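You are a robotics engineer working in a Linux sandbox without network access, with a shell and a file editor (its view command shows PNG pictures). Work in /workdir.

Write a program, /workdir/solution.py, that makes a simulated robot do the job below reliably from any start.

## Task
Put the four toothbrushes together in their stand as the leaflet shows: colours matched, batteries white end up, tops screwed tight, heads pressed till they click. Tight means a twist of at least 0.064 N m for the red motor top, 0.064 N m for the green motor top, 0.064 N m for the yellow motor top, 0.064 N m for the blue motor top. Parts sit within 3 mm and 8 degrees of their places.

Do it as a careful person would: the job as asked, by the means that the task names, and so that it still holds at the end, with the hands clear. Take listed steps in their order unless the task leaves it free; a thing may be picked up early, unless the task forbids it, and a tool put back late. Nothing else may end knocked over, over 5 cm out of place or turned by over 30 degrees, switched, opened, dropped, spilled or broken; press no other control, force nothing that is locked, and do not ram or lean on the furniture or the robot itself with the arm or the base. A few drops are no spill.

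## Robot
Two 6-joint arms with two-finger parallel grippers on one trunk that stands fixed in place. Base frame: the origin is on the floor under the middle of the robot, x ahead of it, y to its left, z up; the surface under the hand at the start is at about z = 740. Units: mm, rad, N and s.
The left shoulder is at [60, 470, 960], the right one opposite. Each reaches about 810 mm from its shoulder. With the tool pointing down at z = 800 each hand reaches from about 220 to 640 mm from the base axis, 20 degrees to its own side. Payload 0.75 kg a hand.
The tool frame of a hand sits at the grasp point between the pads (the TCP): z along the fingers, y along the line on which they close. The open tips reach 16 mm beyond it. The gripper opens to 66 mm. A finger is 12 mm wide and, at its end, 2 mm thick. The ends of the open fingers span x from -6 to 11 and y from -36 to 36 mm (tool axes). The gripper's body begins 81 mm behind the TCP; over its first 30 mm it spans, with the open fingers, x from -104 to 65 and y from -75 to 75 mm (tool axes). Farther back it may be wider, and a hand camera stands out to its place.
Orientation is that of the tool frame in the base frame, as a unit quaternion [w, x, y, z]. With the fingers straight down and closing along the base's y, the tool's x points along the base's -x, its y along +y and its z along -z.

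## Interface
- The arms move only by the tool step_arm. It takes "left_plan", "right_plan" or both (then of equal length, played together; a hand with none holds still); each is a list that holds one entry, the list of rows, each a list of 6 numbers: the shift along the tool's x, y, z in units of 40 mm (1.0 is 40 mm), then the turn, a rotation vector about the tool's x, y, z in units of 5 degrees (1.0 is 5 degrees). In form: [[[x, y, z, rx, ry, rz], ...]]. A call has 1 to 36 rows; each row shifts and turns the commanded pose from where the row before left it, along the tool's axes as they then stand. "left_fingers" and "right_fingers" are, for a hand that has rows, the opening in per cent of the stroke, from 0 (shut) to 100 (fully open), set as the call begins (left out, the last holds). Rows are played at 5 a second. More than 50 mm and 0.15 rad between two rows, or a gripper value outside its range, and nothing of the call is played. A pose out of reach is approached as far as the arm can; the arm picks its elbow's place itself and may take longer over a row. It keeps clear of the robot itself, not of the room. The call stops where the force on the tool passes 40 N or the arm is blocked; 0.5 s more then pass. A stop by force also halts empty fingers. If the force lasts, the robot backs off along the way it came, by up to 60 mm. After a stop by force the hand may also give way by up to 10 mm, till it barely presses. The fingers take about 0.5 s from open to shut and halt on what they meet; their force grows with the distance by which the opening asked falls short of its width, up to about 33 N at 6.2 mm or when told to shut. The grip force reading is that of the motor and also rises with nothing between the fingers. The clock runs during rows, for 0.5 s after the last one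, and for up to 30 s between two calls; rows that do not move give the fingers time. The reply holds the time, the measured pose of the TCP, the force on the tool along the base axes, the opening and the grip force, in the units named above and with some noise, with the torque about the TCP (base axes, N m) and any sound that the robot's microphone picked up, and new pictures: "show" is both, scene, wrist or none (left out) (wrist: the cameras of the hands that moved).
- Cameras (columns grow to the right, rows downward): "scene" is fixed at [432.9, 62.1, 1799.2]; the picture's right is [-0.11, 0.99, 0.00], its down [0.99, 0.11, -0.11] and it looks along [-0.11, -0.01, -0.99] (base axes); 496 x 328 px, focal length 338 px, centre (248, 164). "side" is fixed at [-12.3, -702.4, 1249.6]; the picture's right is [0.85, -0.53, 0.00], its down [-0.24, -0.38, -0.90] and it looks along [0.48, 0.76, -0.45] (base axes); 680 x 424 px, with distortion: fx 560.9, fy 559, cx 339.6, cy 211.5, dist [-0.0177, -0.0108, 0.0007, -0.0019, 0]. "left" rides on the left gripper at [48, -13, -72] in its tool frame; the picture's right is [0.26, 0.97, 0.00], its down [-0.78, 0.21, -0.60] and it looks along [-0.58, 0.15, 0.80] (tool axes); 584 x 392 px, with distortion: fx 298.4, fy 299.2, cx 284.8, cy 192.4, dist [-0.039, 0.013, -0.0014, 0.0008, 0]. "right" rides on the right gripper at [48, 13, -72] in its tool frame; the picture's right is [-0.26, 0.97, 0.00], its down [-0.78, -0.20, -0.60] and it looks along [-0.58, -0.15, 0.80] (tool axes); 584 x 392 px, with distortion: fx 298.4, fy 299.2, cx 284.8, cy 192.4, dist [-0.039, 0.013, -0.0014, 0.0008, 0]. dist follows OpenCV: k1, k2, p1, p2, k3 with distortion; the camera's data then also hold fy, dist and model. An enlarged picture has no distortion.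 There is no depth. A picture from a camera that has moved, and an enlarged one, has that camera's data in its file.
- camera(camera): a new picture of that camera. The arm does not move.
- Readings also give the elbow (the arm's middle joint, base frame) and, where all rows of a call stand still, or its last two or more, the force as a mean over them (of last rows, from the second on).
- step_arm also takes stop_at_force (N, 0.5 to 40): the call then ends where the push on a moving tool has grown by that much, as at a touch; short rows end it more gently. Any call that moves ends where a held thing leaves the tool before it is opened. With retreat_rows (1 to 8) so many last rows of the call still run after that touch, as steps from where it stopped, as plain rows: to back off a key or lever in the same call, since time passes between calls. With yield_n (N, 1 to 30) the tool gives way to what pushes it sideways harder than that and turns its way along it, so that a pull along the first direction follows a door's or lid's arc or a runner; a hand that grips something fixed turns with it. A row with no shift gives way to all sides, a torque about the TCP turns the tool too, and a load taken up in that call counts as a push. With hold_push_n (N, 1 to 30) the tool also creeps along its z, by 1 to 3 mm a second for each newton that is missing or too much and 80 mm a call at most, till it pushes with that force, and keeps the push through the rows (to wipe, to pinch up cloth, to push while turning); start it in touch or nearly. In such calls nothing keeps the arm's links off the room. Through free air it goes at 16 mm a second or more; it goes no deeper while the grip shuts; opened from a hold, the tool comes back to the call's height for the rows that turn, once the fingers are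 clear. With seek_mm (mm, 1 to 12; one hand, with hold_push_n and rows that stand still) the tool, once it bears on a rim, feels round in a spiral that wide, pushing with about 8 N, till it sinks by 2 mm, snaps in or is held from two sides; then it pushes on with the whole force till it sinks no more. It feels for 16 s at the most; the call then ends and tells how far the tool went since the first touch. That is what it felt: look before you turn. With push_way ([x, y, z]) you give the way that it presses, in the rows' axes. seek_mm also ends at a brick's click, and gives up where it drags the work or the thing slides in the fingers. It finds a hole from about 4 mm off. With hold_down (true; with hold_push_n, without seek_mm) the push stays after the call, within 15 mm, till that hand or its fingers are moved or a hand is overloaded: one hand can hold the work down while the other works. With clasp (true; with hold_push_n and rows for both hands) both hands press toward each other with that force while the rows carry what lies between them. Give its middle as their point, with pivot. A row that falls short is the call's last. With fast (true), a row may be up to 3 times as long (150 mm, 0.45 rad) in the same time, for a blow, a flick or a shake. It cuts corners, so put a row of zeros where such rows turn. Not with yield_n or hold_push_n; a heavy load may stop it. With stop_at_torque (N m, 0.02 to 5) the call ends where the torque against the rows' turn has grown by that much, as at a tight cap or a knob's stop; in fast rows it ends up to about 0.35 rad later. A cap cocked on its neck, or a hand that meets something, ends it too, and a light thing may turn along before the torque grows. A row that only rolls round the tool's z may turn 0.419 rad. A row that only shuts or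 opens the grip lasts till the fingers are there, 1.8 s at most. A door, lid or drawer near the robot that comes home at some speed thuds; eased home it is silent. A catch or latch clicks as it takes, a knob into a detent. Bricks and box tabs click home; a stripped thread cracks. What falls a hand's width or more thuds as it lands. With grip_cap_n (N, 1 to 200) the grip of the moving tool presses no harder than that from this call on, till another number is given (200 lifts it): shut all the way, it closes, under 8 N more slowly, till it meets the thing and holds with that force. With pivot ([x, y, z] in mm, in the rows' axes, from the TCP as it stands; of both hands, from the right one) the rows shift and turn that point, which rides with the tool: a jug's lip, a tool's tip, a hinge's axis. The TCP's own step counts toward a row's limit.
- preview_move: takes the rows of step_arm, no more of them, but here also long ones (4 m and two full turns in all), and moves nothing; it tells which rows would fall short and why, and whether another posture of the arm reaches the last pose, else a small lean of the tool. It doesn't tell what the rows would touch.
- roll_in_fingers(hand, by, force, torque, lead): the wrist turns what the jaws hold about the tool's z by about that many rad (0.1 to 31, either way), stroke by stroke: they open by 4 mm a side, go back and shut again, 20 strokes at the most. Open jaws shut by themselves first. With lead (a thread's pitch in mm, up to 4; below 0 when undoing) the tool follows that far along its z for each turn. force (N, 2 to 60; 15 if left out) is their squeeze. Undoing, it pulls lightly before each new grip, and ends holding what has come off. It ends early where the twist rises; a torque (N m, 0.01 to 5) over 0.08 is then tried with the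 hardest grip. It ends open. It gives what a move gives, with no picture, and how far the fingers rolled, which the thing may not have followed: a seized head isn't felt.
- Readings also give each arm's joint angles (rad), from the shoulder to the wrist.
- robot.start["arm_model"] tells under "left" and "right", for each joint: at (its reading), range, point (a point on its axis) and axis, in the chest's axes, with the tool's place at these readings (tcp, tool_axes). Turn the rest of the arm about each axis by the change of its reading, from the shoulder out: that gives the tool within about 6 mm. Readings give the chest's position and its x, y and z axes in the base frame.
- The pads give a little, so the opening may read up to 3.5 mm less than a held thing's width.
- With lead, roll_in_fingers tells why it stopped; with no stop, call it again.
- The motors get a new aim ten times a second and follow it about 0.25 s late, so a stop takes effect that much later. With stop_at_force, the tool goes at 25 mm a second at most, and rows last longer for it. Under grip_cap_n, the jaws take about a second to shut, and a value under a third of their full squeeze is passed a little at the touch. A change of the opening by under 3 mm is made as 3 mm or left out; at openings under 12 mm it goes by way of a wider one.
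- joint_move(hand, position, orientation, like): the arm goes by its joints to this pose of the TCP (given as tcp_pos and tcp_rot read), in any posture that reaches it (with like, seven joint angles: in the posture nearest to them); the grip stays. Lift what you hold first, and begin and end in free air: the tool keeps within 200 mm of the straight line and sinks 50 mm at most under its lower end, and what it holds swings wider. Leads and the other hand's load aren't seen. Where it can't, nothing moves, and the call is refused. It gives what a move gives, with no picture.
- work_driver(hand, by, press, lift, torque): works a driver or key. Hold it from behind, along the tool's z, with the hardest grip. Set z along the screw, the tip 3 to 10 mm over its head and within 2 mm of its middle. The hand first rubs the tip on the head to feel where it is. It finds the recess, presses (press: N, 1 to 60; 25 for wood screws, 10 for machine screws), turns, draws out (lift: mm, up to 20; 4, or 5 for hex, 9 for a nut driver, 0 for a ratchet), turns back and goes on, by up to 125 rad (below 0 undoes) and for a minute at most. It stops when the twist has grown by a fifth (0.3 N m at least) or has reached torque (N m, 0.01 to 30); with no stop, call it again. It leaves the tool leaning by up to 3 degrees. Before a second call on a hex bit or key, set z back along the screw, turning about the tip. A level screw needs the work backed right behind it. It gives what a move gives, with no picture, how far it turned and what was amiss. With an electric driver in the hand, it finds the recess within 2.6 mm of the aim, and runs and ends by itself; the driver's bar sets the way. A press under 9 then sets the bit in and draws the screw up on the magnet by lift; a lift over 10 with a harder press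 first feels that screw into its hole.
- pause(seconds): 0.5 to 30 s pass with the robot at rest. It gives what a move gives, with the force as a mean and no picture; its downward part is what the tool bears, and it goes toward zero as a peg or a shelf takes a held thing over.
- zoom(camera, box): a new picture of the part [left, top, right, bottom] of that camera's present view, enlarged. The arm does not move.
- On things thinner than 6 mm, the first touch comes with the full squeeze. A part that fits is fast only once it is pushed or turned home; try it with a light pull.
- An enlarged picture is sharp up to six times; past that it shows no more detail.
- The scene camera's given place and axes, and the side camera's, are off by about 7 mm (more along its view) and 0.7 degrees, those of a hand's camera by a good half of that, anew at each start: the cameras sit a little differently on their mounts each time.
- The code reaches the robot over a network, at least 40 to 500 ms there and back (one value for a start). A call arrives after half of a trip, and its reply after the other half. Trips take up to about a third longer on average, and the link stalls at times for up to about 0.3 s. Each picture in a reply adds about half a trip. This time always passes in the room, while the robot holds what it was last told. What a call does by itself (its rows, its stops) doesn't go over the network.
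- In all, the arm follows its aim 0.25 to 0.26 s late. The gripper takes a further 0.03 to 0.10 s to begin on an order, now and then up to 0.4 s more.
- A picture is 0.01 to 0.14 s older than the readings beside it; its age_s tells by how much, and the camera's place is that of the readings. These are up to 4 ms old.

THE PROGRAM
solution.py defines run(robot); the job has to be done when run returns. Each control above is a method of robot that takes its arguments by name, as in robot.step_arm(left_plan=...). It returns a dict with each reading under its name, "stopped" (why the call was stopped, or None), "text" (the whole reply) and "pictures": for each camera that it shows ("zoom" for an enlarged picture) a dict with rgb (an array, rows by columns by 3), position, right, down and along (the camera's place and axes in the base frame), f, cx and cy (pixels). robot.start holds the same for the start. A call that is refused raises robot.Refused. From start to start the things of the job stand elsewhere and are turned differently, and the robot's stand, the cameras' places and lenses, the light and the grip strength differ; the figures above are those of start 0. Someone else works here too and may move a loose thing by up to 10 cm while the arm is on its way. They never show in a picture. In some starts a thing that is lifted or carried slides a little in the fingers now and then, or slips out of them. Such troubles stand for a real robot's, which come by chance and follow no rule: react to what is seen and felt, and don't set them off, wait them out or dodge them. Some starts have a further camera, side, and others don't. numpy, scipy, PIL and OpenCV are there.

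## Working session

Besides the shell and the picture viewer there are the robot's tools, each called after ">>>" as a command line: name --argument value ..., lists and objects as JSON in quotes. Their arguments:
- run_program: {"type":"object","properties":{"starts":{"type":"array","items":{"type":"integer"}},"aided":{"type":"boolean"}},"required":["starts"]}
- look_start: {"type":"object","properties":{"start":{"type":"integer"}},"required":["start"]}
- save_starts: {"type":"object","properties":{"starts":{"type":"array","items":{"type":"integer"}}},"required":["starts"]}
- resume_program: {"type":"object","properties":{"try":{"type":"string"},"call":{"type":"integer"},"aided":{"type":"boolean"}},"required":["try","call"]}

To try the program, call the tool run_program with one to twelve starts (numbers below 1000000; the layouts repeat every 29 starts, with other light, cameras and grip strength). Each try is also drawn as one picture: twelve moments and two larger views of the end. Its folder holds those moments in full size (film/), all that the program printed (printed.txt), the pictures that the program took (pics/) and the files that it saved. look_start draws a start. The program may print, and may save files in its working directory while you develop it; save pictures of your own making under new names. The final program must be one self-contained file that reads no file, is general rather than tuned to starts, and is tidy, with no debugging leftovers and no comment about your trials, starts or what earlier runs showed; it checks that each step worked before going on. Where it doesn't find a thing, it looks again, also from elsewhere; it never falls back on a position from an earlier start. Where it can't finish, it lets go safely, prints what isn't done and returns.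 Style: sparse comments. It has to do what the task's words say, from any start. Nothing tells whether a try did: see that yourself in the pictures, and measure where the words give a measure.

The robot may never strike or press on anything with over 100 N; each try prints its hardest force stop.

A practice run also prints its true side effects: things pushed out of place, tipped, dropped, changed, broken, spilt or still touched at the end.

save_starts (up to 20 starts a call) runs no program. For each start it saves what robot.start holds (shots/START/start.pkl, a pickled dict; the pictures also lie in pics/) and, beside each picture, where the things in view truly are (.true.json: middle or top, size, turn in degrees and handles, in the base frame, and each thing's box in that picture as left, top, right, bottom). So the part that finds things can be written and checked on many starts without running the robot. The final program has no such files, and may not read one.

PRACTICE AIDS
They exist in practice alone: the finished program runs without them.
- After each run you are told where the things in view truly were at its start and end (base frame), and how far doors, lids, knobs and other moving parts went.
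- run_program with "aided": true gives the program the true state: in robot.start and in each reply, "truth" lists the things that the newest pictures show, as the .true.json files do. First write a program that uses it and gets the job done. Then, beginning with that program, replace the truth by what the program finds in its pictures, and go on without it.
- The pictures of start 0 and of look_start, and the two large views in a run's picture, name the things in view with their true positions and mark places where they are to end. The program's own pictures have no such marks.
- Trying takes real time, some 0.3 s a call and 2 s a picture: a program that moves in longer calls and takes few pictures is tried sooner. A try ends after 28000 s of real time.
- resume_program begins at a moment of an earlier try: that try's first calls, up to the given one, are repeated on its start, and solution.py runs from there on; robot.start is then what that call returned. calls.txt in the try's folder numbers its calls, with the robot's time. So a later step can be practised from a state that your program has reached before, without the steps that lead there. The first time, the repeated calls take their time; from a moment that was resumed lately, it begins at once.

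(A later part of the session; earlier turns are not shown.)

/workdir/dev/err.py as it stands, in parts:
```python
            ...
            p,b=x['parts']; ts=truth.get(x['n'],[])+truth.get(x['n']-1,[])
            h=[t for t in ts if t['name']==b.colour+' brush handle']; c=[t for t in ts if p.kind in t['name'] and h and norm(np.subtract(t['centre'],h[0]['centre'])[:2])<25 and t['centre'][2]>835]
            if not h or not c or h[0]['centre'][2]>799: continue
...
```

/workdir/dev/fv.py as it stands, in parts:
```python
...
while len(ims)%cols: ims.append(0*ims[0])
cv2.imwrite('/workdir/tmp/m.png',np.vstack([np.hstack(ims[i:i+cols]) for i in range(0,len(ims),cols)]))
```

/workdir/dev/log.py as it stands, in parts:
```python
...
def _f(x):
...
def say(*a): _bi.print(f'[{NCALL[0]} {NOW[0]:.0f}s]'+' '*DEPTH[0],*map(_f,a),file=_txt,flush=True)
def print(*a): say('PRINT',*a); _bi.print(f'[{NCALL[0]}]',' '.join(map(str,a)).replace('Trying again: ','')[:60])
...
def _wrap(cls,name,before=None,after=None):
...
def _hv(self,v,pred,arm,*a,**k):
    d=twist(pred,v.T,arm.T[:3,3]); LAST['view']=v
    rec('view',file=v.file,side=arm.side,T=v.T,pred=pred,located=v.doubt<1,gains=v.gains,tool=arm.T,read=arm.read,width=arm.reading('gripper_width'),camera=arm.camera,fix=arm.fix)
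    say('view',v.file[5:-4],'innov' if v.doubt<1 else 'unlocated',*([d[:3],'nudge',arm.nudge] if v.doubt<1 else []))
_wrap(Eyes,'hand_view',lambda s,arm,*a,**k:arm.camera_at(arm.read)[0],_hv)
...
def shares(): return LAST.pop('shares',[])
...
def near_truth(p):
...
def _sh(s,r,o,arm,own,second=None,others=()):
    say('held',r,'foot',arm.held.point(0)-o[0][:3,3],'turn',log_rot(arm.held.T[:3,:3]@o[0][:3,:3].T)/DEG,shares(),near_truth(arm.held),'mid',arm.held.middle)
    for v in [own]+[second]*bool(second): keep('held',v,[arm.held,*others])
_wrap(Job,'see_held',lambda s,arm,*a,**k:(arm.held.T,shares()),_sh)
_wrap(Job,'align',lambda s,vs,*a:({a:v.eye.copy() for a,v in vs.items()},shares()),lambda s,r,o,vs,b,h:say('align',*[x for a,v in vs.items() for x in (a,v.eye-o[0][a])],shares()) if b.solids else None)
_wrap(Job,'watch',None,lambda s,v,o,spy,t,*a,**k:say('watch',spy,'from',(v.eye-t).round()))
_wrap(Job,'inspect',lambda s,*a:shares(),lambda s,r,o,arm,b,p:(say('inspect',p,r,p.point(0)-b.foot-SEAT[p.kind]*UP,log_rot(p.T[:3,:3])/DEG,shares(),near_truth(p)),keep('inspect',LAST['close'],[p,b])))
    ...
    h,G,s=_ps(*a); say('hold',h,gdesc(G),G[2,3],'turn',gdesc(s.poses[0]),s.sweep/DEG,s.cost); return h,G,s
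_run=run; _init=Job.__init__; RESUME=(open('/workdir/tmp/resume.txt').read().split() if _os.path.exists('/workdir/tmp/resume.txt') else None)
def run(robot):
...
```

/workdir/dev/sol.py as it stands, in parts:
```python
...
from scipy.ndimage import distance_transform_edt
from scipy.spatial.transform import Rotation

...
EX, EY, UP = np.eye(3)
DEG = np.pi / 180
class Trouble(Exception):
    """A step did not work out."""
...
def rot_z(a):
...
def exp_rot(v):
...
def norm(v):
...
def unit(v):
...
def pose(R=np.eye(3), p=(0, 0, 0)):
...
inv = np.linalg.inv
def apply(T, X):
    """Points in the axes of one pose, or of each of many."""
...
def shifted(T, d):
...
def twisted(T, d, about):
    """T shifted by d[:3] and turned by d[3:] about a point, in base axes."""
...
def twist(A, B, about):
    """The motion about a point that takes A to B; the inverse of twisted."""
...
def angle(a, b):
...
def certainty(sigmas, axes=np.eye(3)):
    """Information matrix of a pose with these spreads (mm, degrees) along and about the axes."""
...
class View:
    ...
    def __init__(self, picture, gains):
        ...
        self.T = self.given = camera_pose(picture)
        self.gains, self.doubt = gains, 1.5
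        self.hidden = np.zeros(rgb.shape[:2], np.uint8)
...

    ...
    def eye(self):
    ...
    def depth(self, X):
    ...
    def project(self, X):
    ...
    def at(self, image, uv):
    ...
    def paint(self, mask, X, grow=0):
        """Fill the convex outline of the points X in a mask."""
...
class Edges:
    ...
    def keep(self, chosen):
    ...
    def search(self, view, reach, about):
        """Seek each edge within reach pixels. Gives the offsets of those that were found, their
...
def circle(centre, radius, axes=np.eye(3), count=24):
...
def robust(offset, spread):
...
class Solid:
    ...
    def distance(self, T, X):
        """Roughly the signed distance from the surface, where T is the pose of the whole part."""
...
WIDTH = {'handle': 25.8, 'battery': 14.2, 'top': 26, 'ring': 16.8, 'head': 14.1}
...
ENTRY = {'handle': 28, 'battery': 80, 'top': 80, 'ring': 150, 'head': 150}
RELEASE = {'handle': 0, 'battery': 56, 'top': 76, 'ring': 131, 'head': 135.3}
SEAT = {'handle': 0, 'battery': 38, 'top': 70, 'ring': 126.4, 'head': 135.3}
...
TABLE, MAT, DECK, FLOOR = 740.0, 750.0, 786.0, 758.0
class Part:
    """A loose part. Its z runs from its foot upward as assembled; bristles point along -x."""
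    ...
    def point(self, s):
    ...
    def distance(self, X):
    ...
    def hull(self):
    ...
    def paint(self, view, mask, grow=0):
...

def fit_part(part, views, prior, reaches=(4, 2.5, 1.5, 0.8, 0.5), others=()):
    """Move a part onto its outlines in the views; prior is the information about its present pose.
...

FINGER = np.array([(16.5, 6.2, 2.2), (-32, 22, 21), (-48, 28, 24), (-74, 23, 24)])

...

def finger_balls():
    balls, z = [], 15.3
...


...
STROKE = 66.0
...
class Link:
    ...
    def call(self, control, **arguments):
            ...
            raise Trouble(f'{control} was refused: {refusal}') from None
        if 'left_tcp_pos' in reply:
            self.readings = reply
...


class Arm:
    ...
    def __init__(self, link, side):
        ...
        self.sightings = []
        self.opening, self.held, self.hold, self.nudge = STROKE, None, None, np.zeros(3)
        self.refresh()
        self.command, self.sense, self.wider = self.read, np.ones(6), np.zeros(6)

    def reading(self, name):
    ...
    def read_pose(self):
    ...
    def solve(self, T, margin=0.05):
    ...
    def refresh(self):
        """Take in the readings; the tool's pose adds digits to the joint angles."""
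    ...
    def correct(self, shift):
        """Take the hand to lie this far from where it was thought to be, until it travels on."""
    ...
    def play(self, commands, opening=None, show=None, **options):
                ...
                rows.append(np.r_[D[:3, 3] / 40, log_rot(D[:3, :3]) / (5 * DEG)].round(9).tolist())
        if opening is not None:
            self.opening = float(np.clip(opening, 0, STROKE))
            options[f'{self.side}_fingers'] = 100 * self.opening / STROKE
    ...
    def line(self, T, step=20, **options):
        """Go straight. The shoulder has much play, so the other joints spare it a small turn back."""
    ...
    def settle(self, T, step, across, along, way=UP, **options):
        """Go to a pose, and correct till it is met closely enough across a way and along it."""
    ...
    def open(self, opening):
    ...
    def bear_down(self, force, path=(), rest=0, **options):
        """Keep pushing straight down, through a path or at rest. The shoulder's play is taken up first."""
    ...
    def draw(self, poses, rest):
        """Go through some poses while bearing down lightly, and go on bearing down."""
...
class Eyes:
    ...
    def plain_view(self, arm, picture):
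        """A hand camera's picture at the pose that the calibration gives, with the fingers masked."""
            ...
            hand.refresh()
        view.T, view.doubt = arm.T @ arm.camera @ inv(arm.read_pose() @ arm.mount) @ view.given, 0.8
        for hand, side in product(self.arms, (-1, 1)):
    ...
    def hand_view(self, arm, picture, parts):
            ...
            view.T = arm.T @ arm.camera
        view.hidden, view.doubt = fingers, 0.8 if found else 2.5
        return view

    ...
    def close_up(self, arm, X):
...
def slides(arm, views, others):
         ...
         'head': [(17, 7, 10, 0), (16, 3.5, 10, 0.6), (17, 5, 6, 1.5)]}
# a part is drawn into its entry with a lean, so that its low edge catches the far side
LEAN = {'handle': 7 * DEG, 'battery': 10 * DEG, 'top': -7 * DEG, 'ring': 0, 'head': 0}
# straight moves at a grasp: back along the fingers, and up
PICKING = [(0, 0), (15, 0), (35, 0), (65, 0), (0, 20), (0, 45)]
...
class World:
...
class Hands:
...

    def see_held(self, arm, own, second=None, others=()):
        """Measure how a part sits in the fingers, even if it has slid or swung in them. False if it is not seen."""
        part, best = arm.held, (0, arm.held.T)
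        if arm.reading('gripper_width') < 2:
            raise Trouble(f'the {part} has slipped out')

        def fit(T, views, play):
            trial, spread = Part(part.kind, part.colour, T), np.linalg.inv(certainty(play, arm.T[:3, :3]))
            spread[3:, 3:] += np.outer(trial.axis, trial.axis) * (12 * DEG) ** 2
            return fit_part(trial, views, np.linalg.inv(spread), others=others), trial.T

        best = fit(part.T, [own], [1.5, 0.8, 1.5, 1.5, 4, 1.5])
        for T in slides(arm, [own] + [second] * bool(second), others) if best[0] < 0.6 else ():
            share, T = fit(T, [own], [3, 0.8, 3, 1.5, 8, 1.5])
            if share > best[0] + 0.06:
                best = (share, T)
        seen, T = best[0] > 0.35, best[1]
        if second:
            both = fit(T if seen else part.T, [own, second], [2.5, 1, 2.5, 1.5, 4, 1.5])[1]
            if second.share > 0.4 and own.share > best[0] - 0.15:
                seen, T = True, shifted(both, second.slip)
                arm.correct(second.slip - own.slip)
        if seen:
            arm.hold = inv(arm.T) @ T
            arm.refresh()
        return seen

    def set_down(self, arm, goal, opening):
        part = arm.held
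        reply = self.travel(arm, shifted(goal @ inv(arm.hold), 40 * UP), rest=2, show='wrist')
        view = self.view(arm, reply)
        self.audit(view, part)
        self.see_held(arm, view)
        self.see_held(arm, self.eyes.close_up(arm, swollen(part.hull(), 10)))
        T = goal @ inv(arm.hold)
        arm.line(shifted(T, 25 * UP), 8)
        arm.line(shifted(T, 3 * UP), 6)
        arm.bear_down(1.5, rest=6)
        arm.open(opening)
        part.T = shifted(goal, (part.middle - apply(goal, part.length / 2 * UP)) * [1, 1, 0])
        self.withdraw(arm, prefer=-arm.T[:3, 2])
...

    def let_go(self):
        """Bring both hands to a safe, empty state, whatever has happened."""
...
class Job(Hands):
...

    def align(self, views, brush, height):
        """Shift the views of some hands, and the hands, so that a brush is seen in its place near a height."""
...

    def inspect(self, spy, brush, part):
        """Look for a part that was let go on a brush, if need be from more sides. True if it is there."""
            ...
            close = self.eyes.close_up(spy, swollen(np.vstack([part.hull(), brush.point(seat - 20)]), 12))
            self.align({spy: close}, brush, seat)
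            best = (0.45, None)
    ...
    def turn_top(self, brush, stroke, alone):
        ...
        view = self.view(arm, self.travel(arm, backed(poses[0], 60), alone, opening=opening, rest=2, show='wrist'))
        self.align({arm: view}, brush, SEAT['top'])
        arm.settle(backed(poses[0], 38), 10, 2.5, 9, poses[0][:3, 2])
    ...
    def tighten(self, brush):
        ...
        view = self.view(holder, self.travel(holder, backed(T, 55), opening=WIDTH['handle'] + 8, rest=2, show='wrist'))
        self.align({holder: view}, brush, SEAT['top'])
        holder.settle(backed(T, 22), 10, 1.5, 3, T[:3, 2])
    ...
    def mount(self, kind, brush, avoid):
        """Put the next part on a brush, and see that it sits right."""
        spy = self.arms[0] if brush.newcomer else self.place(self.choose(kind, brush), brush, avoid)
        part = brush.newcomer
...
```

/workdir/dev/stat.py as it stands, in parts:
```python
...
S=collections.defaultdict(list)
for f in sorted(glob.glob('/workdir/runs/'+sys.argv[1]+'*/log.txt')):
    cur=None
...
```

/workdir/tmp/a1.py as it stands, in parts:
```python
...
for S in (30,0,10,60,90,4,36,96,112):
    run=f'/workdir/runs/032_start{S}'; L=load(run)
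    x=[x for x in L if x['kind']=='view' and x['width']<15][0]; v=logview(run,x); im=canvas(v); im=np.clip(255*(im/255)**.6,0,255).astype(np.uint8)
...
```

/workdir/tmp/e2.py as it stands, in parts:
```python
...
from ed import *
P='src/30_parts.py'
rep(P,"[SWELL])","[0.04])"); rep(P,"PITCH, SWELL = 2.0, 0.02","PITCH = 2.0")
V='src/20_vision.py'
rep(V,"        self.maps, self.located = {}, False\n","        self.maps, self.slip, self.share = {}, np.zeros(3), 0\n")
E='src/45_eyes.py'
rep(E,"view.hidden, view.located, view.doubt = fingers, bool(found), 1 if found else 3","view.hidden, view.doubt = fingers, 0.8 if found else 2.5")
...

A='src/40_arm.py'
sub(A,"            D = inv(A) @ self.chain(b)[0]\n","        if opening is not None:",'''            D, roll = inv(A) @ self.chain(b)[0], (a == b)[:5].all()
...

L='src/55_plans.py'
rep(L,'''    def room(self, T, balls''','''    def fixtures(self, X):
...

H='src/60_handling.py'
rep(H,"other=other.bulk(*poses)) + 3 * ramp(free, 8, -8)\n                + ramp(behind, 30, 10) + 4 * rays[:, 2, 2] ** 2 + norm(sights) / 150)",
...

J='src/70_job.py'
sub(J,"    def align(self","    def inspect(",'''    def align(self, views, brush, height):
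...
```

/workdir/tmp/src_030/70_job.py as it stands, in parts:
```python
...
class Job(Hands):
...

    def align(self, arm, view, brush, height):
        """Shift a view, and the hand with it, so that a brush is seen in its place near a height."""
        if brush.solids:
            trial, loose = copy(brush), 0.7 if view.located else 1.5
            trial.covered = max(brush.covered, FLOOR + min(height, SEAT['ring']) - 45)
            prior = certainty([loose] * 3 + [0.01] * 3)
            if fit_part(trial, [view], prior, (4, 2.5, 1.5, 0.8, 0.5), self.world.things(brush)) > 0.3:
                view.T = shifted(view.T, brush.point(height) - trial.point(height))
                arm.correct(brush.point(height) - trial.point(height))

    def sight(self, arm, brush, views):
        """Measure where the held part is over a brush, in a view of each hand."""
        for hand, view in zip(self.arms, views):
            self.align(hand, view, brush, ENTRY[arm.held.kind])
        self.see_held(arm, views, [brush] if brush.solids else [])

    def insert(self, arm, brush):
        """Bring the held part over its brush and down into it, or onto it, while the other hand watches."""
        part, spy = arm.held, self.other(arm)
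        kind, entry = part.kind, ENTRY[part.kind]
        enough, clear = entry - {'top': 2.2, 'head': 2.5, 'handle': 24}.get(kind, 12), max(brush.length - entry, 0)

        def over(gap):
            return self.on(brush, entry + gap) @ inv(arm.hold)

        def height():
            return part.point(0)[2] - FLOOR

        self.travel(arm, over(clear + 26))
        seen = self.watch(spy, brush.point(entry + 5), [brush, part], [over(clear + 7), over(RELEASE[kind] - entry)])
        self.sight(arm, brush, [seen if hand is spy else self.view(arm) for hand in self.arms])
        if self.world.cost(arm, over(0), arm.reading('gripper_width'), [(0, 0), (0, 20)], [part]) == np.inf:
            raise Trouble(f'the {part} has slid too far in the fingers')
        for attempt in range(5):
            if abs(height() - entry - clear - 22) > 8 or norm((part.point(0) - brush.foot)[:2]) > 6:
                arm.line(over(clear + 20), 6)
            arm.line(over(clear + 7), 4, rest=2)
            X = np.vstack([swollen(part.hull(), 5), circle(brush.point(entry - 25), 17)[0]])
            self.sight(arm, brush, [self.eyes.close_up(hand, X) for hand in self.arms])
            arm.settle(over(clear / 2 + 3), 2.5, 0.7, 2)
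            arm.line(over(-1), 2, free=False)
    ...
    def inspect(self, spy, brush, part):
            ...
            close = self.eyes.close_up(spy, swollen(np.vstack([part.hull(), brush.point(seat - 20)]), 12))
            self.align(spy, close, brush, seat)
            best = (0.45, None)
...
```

```bash
cd /workdir && head -22 src/10_geometry.py && cp -r src tmp/src_032 && cat > tmp/e3.py <<'E'
import sys; sys.path.insert(0,'/workdir/tmp')
from ed import *
sub('src/38_hand.py','FINGER = np','def finger_balls','''# rows of z, half width, thickness, and how far the inner face stands back
FINGER = np.array([(16.5, 6.2, 2.2, 0), (-32, 22, 21, 8), (-48, 28, 24, 9), (-74, 23, 24, 12)])


def finger_corners(opening, side):
    return np.array([[1 + way * x, side * (opening / 2 + y), z] for z, half, thick, back in FINGER
                     for x, y in ((half - 0.85 * back, back), (half - 0.3 * back, thick)) for way in (-1, 1)])


''')
rep('src/10_geometry.py','from scipy.spatial','from scipy.linalg import block_diag\nfrom scipy.spatial')
rep('src/20_vision.py','self.gains, self.doubt = gains, 1.5','self.gains, self.doubt = gains, 2.25 * np.eye(3)')
sub('src/30_parts.py','def fit_part',None,'''def fit_part(part, views, prior, reaches=(4, 2.5, 1.5, 0.8, 0.5), others=(), focus=None):
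    """Move a part onto its outlines in the views; prior is the information about its present pose.
    Outlines may swell a little, far ones do not tell the range of the point at the height focus, and
    each of several views may slip by its doubt. Gives the share of the edges that are in place."""
    start, masks = part.T, [np.zeros_like(view.hidden) for view in views]
    for view, mask in zip(views, masks):
        for other in others:
            nearer = norm(other.middle - view.eye) < norm(part.middle - view.eye)
            if other is not part and (nearer or other.colour == part.colour):
                other.paint(view, mask, 2)
    sights = [part.point(part.length / 2 if focus is None else focus) - view.eye for view in views]
    errors = np.zeros((len(views), 5))
    for reach in reaches:
        T, about = part.T, part.middle
        H, g = prior.copy(), prior @ twist(T, start, about)
        counts, sums = [], []
        for view, mask, sight, error in zip(views, masks, sights, errors):
            scale = view.f / max(view.depth(about), 25)
            pixels = np.clip(reach * scale, 2, 40)
            part.T = shifted(T, error[:3] + error[4] * unit(sight))
            edges = part.edges(view)
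            edges.keep(view.at(mask, view.project(edges.X)) == 0)
            offset, J, count = edges.search(view, pixels, about)
            J = np.c_[J, J[:, :3], norm(J[:, :3]), J[:, :3] @ unit(sight)]
            left = offset - J[:, 9] * error[3]
            weight = robust(left, pixels / 2) * 2
            Hv, gv = J.T @ (J * weight[:, None]), J.T @ (weight * (left + J[:, 6:] @ error))
            spread = block_diag(view.doubt * (len(views) > 1) + 1e-8 * np.eye(3), 0.04 ** 2, (norm(sight) / 130) ** 6)
            slack = np.linalg.inv(Hv[6:, 6:] + np.linalg.inv(spread))
            H, g = H + Hv[:6, :6] - Hv[:6, 6:] @ slack @ Hv[6:, :6], g + gv[:6] - Hv[:6, 6:] @ slack @ gv[6:]
            sums.append((slack, Hv[6:, :6], gv[6:]))
            counts.append(((np.abs(left) < max(1.2, 0.5 * scale)).sum(), count))
        step = np.linalg.solve(H, g)
        part.T, errors = twisted(T, step, about), [slack @ (gv - Hv @ step) for slack, Hv, gv in sums]
    for view, error, (agree, expected) in zip(views, errors, counts):
        view.slip, view.share = error[:3], agree / (expected + 6)
    agree, expected = np.sum(counts, 0)
    return agree / (expected + 6)
''')
rep('src/40_arm.py',"        self.opening, self.held, self.hold, self.nudge = STROKE, None, None, np.zeros(3)\n",
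"        self.opening, self.held, self.hold = STROKE, None, None\n        self.nudge, self.doubt = np.zeros(3), 4 * np.eye(3)\n")
rep('src/40_arm.py',"        if opening is not None:\n","        if opening is not None and not self.held:\n")
rep('src/45_eyes.py',"view.T, view.doubt = arm.T @ arm.camera @ inv(arm.read_pose() @ arm.mount) @ view.given, 0.8","view.T = arm.T @ arm.camera @ inv(arm.read_pose() @ arm.mount) @ view.given")
rep('src/45_eyes.py',"        view.hidden, view.doubt = fingers, 0.8 if found else 2.5\n","        view.doubt = arm.doubt = (0.5 if found else 4) * np.eye(3)\n        view.hidden = fingers\n")
sub('src/60_handling.py','    def see_held','    def let_go','''    def see_held(self, arm, own, second=None, others=()):
        """Measure how a part sits in the fingers, even if it has slid or swung in them. False if it is not seen.
        A second view, of the other hand, also tells where the fingers are."""
        part, views = arm.held, [own, second] if second else [own]
        if arm.reading('gripper_width') < 2:
            raise Trouble(f'the {part} has slipped out')
        if second:
            own.doubt, second.doubt = 0 * arm.doubt, arm.doubt + self.other(arm).doubt

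        def fit(T, play):
            trial, spread = Part(part.kind, part.colour, T), np.linalg.inv(certainty(play, arm.T[:3, :3]))
            spread[3:, 3:] += np.outer(trial.axis, trial.axis) * (12 * DEG) ** 2
            share = fit_part(trial, views, np.linalg.inv(spread), others=others, focus=0)
            return share * (trial.distance(apply(arm.T, 10 * UP)) < 8), trial.T, views[-1].slip

        best = fit(part.T, [1.5, 0.8, 1.5, 1.5, 4, 1.5])
        if best[0] < 0.6:
            other = max((fit(T, [3, 0.8, 3, 1.5, 8, 1.5]) for T in slides(arm, views, others)), key=lambda f: f[0])
            best = other if other[0] > best[0] + 0.08 else best
        share, T, slip = best
        if share > 0.36:
            arm.hold = inv(arm.T) @ T
            arm.correct(arm.doubt @ np.linalg.solve(second.doubt, slip) if second else 0)
        return share > 0.36

    def set_down(self, arm, goal, opening):
        part = arm.held
        reply = self.travel(arm, shifted(goal @ inv(arm.hold), 40 * UP), rest=2, show='wrist')
        view = self.view(arm, reply)
        self.audit(view, part)
        self.see_held(arm, view)
        self.see_held(arm, self.eyes.close_up(arm, swollen(part.hull(), 10)))
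        T = goal @ inv(arm.hold)
        arm.line(shifted(T, 25 * UP), 8)
        arm.line(shifted(T, 6 * UP), 6)
        arm.bear_down(1.5, rest=7)
        arm.open(opening)
        part.T = shifted(goal, (part.middle - apply(goal, part.length / 2 * UP)) * [1, 1, 0])
        self.withdraw(arm, prefer=-arm.T[:3, 2])

    def put_away(self, arm):
        """Set down whatever a hand holds, on the handiest free spot."""
        part, opening = arm.held, WIDTH[arm.held.kind] + 10
        goals = np.array([T @ pose(rot_z(SPINS)) for T in Planner(self.world, [arm], part).rest_poses()])
        for drop in (0, 4, 10, 20):
            there = shifted(goals.reshape(-1, 4, 4), drop * UP)
            cost = self.world.cost(arm, there @ inv(arm.hold), opening, PLACING, [part])
            cost += 30 * bool(drop) * there[:, 2, 2]
            if cost.min() < np.inf:
                self.stale = self.stale or drop > 0
                return self.set_down(arm, there[cost.argmin()], opening)
        raise Trouble(f'there is no place for the {part}')

''')
sub('src/70_job.py','    def align','    def inspect','''    def align(self, arm, view, brush, height):
        """Shift a view, and its hand, so that a brush is seen in its place near a height."""
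        trial, ray = copy(brush), unit(brush.point(height) - view.eye)
        trial.covered = max(brush.covered, FLOOR + min(height, SEAT['ring']) - 45)
        prior = block_diag(np.linalg.inv(arm.doubt + 0.3 * np.eye(3)), 1e8 * np.eye(3))
        if not brush.solids or fit_part(trial, [view], prior, (6, 4, 2.5, 1.5, 0.8, 0.5),
                                        self.world.things(brush), height) < 0.45:
            arm.doubt = arm.doubt + 0.3 * np.eye(3)
            return False
        shift = brush.point(height) - trial.point(height)
        view.T = shifted(view.T, shift)
        arm.correct(shift)
        arm.doubt = 0.04 * np.eye(3) + ray @ arm.doubt @ ray * np.outer(ray, ray)
        return True

    def sight(self, arm, brush, views=None):
        """Measure where the held part is over a brush, in a view of each hand. False if it is not seen."""
        part = arm.held
        X = np.vstack([swollen(part.hull(), 5), circle(brush.point(ENTRY[part.kind] - 25), 17)[0]])
        views = views or {hand: self.eyes.close_up(hand, X) for hand in self.arms}
        for hand, view in views.items():
            self.align(hand, view, brush, ENTRY[part.kind])
        return self.see_held(arm, views[arm], views[self.other(arm)], [brush] if brush.solids else [])

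    def insert(self, arm, brush):
        """Bring the held part over its brush and down into it, or onto it, while the other hand watches."""
        part, spy = arm.held, self.other(arm)
        kind, entry = part.kind, ENTRY[part.kind]
        enough, clear = entry - {'top': 2.4, 'head': 2.5, 'handle': 24}.get(kind, 12), max(brush.length - entry, 0)
        fall = 4 + int(entry - min(RELEASE[kind], entry - 3)) // 3

        def over(gap, aside=0, lean=0 * EX):
            T = self.on(brush, entry + gap)
            return twisted(T, np.r_[aside * way, lean], T[:3, 3]) @ inv(arm.hold)

        def height():
            return part.point(0)[2] - FLOOR

        way, tried, (before, beyond) = EX, [], DRAW[kind]
        self.travel(arm, over(clear + 26))
        for attempt in range(6):
            if attempt % 2 == 0:
                tried.append(self.watch(spy, brush.point(entry + 5), [brush, part],
                                        [arm.T, over(clear + 7), over(RELEASE[kind] - entry)], tried))
                seen = self.sight(arm, brush, {spy: tried[-1], arm: self.view(arm)})
                if self.world.cost(arm, over(0), arm.reading('gripper_width'), PLACING[:2], [part]) == np.inf:
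                    raise Trouble(f'the {part} has slid too far in the fingers')
                way, lean = plan_draw(self.world, arm, self.on(brush, entry))
            if lean.any() or abs(height() - entry - clear - 22) > 8 or norm((part.point(0) - brush.foot)[:2]) > 6:
                arm.line(over(clear + 16, 0, lean), 6)
            arm.line(over(clear + 7, 0, lean), 4, rest=2)
            if not self.sight(arm, brush) and not seen:
                raise Trouble(f'the {part} is not seen in the fingers')
            arm.settle(over(clear + 3.5, 0 if clear else before, lean), 2.5, 1 if lean.any() else 0.7, 2)
            if clear:
                # the top first passes over the battery, which then keeps it from straying
                arm.line(over(3.5, 0, lean), 2, rest=1, free=False)
                arm.line(over(3, before, lean), 2, free=False)
            if not clear or height() < entry + 5.3:
                arm.line(over(-1.5, before, lean), 2, free=False)
                if lean.any():
                    arm.draw([over(-1, beyond, lean), over(-1, beyond * 0.7), over(-1)], fall)
                else:
                    arm.bear_down(2.5, rest=fall)
                if height() > enough and (attempt or not clear):
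                    arm.bear_down(4, rest=3, seek_mm=3)
                if clear:
                    self.sight(arm, brush)
                if height() < enough:
                    return
            arm.line(shifted(arm.T, (entry + clear + 16 - height()) * UP), 6)
        raise Trouble(f'the {part} does not go in')

''')
rep('src/70_job.py','self.align({spy: close}, brush, seat)','self.align(spy, close, brush, seat)')
rep('src/70_job.py',"self.align({arm: view}, brush, SEAT['top'])","self.align(arm, view, brush, SEAT['top'] + 20)")
rep('src/70_job.py',"self.align({holder: view}, brush, SEAT['top'])","self.align(holder, view, brush, SEAT['top'])")
rep('src/70_job.py',"        spy = self.arms[0] if brush.newcomer","        if any(arm.held for arm in self.arms):\n            raise Trouble('a hand is not free')\n        spy = self.arms[0] if brush.newcomer")
rep('src/55_plans.py',"# straight moves at a grasp","DRAW = {'handle': (-1.8, 1.5), 'battery': (-1.8, 5), 'top': (-3, 7), 'ring': (0, 0), 'head': (0, 0)}\n# straight moves at a grasp")
rep('src/55_plans.py',"# a part is drawn into its entry with a lean, so that its low edge catches the far side","# a part is drawn across its entry with a lean, so that its low edge catches: the lean, and from where to where")
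rep('dev/log.py',"located=v.doubt<1","located=v.doubt[0,0]<1")
s=open('/workdir/dev/log.py').read().replace("if v.doubt<1","if v.doubt[0,0]<1")
a=s.index("_wrap(Job,'align'"); b=s.index("_wrap(Job,'watch'")
s=s[:a]+"_wrap(Job,'align',lambda s,arm,v,*a:(v.eye.copy(),shares()),lambda s,r,o,arm,v,b,h:say('align',arm,v.eye-o[0],shares()) if b.solids else None)\n"+s[b:]
s=s.replace("shares(),near_truth(arm.held),'mid',arm.held.middle)","shares(),[round(float(v.share),2) for v in (own,second) if v],near_truth(arm.held))")
open('/workdir/dev/log.py','w').write(s)
E
python3 tmp/e3.py && python3 build.py && python3 dev/names.py dev/sol.py
```

```text
"""Assemble four toothbrushes in their stand with two soft arms and their cameras.

The stand serves as the calibration target for arms and cameras. Parts are found by colour and
measured by fitting their outlines. Lengths are in mm; poses are 4x4 matrices in the base frame.
"""
from collections import namedtuple
from copy import copy
from itertools import product

import cv2
import numpy as np
from scipy.ndimage import distance_transform_edt
from scipy.spatial.transform import Rotation

cv2.setNumThreads(1)
EX, EY, UP = np.eye(3)
DEG = np.pi / 180


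class Trouble(Exception):
    """A step did not work out."""

unused globals ['angle']
unknown attrs ['BACK', 'CELL', 'CORNER', 'HALF', 'HIGH', 'Refused', 'SIZE', '_replace', 'arm', 'final', 'give', 'goal', 'poses', 'start', 'sweep']
long lines 3 lines 2100
```

```bash
cd /workdir && cat > dev/replay.py <<'E'
import sys; sys.path.insert(0,'/workdir/dev')
from util import *
import re,collections
class FL:
    def call(self,c,**k): return dict(pictures={'zoom':self.q.pop(0)})
def vec(s): return np.array(s.split(),float)
OUT=[]
def go(run,verbose):
    L=load(run); txt=open(run+'/log.txt').read(); calls={x['n']:x for x in L if x['kind']=='call'}
    snaps=sorted(int(f.split('_')[-1][:-4]) for f in glob.glob(run+'/state_*.pkl')); job=None
    pic=lambda n:loadpic(run+'/pics/'+calls[n]['file'])
    def readings(n):
        while 'left_tcp_pos' not in calls[n]['r']: n-=1
        return calls[n]['r']
    for i,x in enumerate(L):
        if not(x['kind']=='fit' and x['tag']=='held' and L[i-1]['kind']=='fit' and L[i-1]['tag']=='held'): continue
        n=x['n']; first='zoom' not in x['file']; p=x['parts'][0]
        if first:
            job=Job.__new__(Job); job.__dict__.update(pickle.load(open(f'{run}/state_{max(s for s in snaps if s<n)}.pkl','rb')))
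            fl=FL(); job.link=job.eyes.link=fl; fl.readings=readings(n)
            vs=[y for y in L[:i] if y['kind']=='view'][-2:]; views={}
            for a in job.arms: a.link=fl; a.held=None
            for y in vs:
                a=job.arms[y['side']=='right']; a.fix=y['fix']; a.nudge=np.zeros(3); a.refresh(); a.correct(y['tool'][:3,3]-a.T[:3,3]); a.doubt=(.5 if y['located'] else 4)*np.eye(3)
            for y in vs:
                a=job.arms[y['side']=='right']; job.eyes.gains[a.side]=y['gains']; v=job.eyes.plain_view(a,loadpic(run+'/'+y['file'])); v.T=y['T']; views[a]=v
            arm=a; m=re.search(rf'\[{n} \d+s\] +held \w+ foot \[(.*?)\] turn \[(.*?)\]',txt)
            T=pose(exp_rot(-vec(m[2])*DEG)@p.T[:3,:3],p.T[:3,3]-vec(m[1])-(L[i-1]['T']-vs[1]['T'])[:3,3])
            brush=min(job.world.brushes.values(),key=lambda b:norm((b.foot-T[:3,3])[:2]))
            c=[q for q in job.world.parts if q.kind==p.kind and q.colour==p.colour]
            m=re.findall(r'\[(\d+) .*measure .*TRUE \[(.*?)\]',txt); m=[a for a in m if int(a[0])<n]
            part=min(c,key=lambda q:norm(q.middle-vec(m[-1][1].replace(',',' ')))) if m else c[0]
            arm.held,arm.hold=part,inv(arm.T)@T; arm.refresh()
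        else:
            fl.readings=readings(n); fl.q=[pic(n-1),pic(n)]; views=None
            for a in job.arms: a.refresh()
        S=[]; _f=sol.fit_part
        def f(pt,vs,*a,**k): r=_f(pt,vs,*a,**k); S.append((round(float(r),2),vs)); return r
        sol.fit_part=f
        try: seen=job.sight(arm,brush,views)
        except Trouble: continue
        finally: sol.fit_part=_f
        ts=(calls[n]['r'].get('truth') or [])+(calls[n-1]['r'].get('truth') or []); p=arm.held
        h=[t for t in ts if t['name']==brush.colour+' brush handle']; c=[t for t in ts if p.kind in t['name'] and h and norm(np.subtract(t['centre'],h[0]['centre'])[:2])<25 and t['centre'][2]>835]
        e=np.full(4,np.nan)
        if h and c and h[0]['centre'][2]<=799:
            d=(p.middle-brush.foot-40*UP)-(np.array(c[0]['centre'])-h[0]['centre']); los=unit((x['T'][:3,3]-brush.foot)*[1,1,0]); e=np.r_[d@los,d@np.cross(UP,los),d[2],angle(p.axis,UP)/DEG-c[0]['tilt']]
        OUT.append((p.kind,first,e,seen,S[-1][0],len(S)))
        if verbose and p.kind in verbose: print(run[-3:],n,p.kind[:3],'F' if first else ' ',int(seen),e.round(1),[s[0] for s in S][:4],len(S))
        if os.environ.get('SHOW') and str(n) in os.environ['SHOW'].split(): IM.extend(showfit(v,[p]+[brush]*bool(brush.solids)) for v in S[-1][1])
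IM=[]
for run in sorted(glob.glob('/workdir/runs/'+sys.argv[1]+'*')): go(run,sys.argv[2:] )
for k in sorted({o[:2] for o in OUT}):
    o=[o for o in OUT if o[:2]==k]; v=np.array([a[2] for a in o]); v=v[~np.isnan(v[:,0])]
    print(k,len(o),'seen',sum(a[3] for a in o),'searched',sum(a[5]>3 for a in o),*(('median',np.median(v,0).round(1),'p80',np.percentile(abs(v),80,axis=0).round(1),'max',abs(v).max(0).round(1)) if len(v) else ()))
if IM:
    IM=[cv2.resize(i,(438,294),interpolation=cv2.INTER_AREA) for i in IM]; IM+=[0*IM[0]]*(-len(IM)%4); cv2.imwrite('/workdir/tmp/m.png',np.vstack([np.hstack(IM[i:i+4]) for i in range(0,len(IM),4)]))
E
export OMP_NUM_THREADS=1 OPENBLAS_NUM_THREADS=1; time python3 dev/replay.py 032 top | sed 's/  */ /g'
```

```text
Traceback (most recent call last):
  File "/workdir/dev/replay.py", line 52, in <module>
    for run in sorted(glob.glob('/workdir/runs/'+sys.argv[1]+'*')): go(run,sys.argv[2:] )
                                                                    ~~^^^^^^^^^^^^^^^^^^^
  File "/workdir/dev/replay.py", line 32, in go
    part=min(c,key=lambda q:norm(q.middle-vec(m[-1][1].replace(',',' ')))) if m else c[0]
         ~~~^^^^^^^^^^^^^^^^^^^^^^^^^^^^^^^^^^^^^^^^^^^^^^^^^^^^^^^^^^^^^^
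ValueError: min() iterable argument is empty

real	0m0.842s
user	0m0.539s
sys	0m0.133s
```

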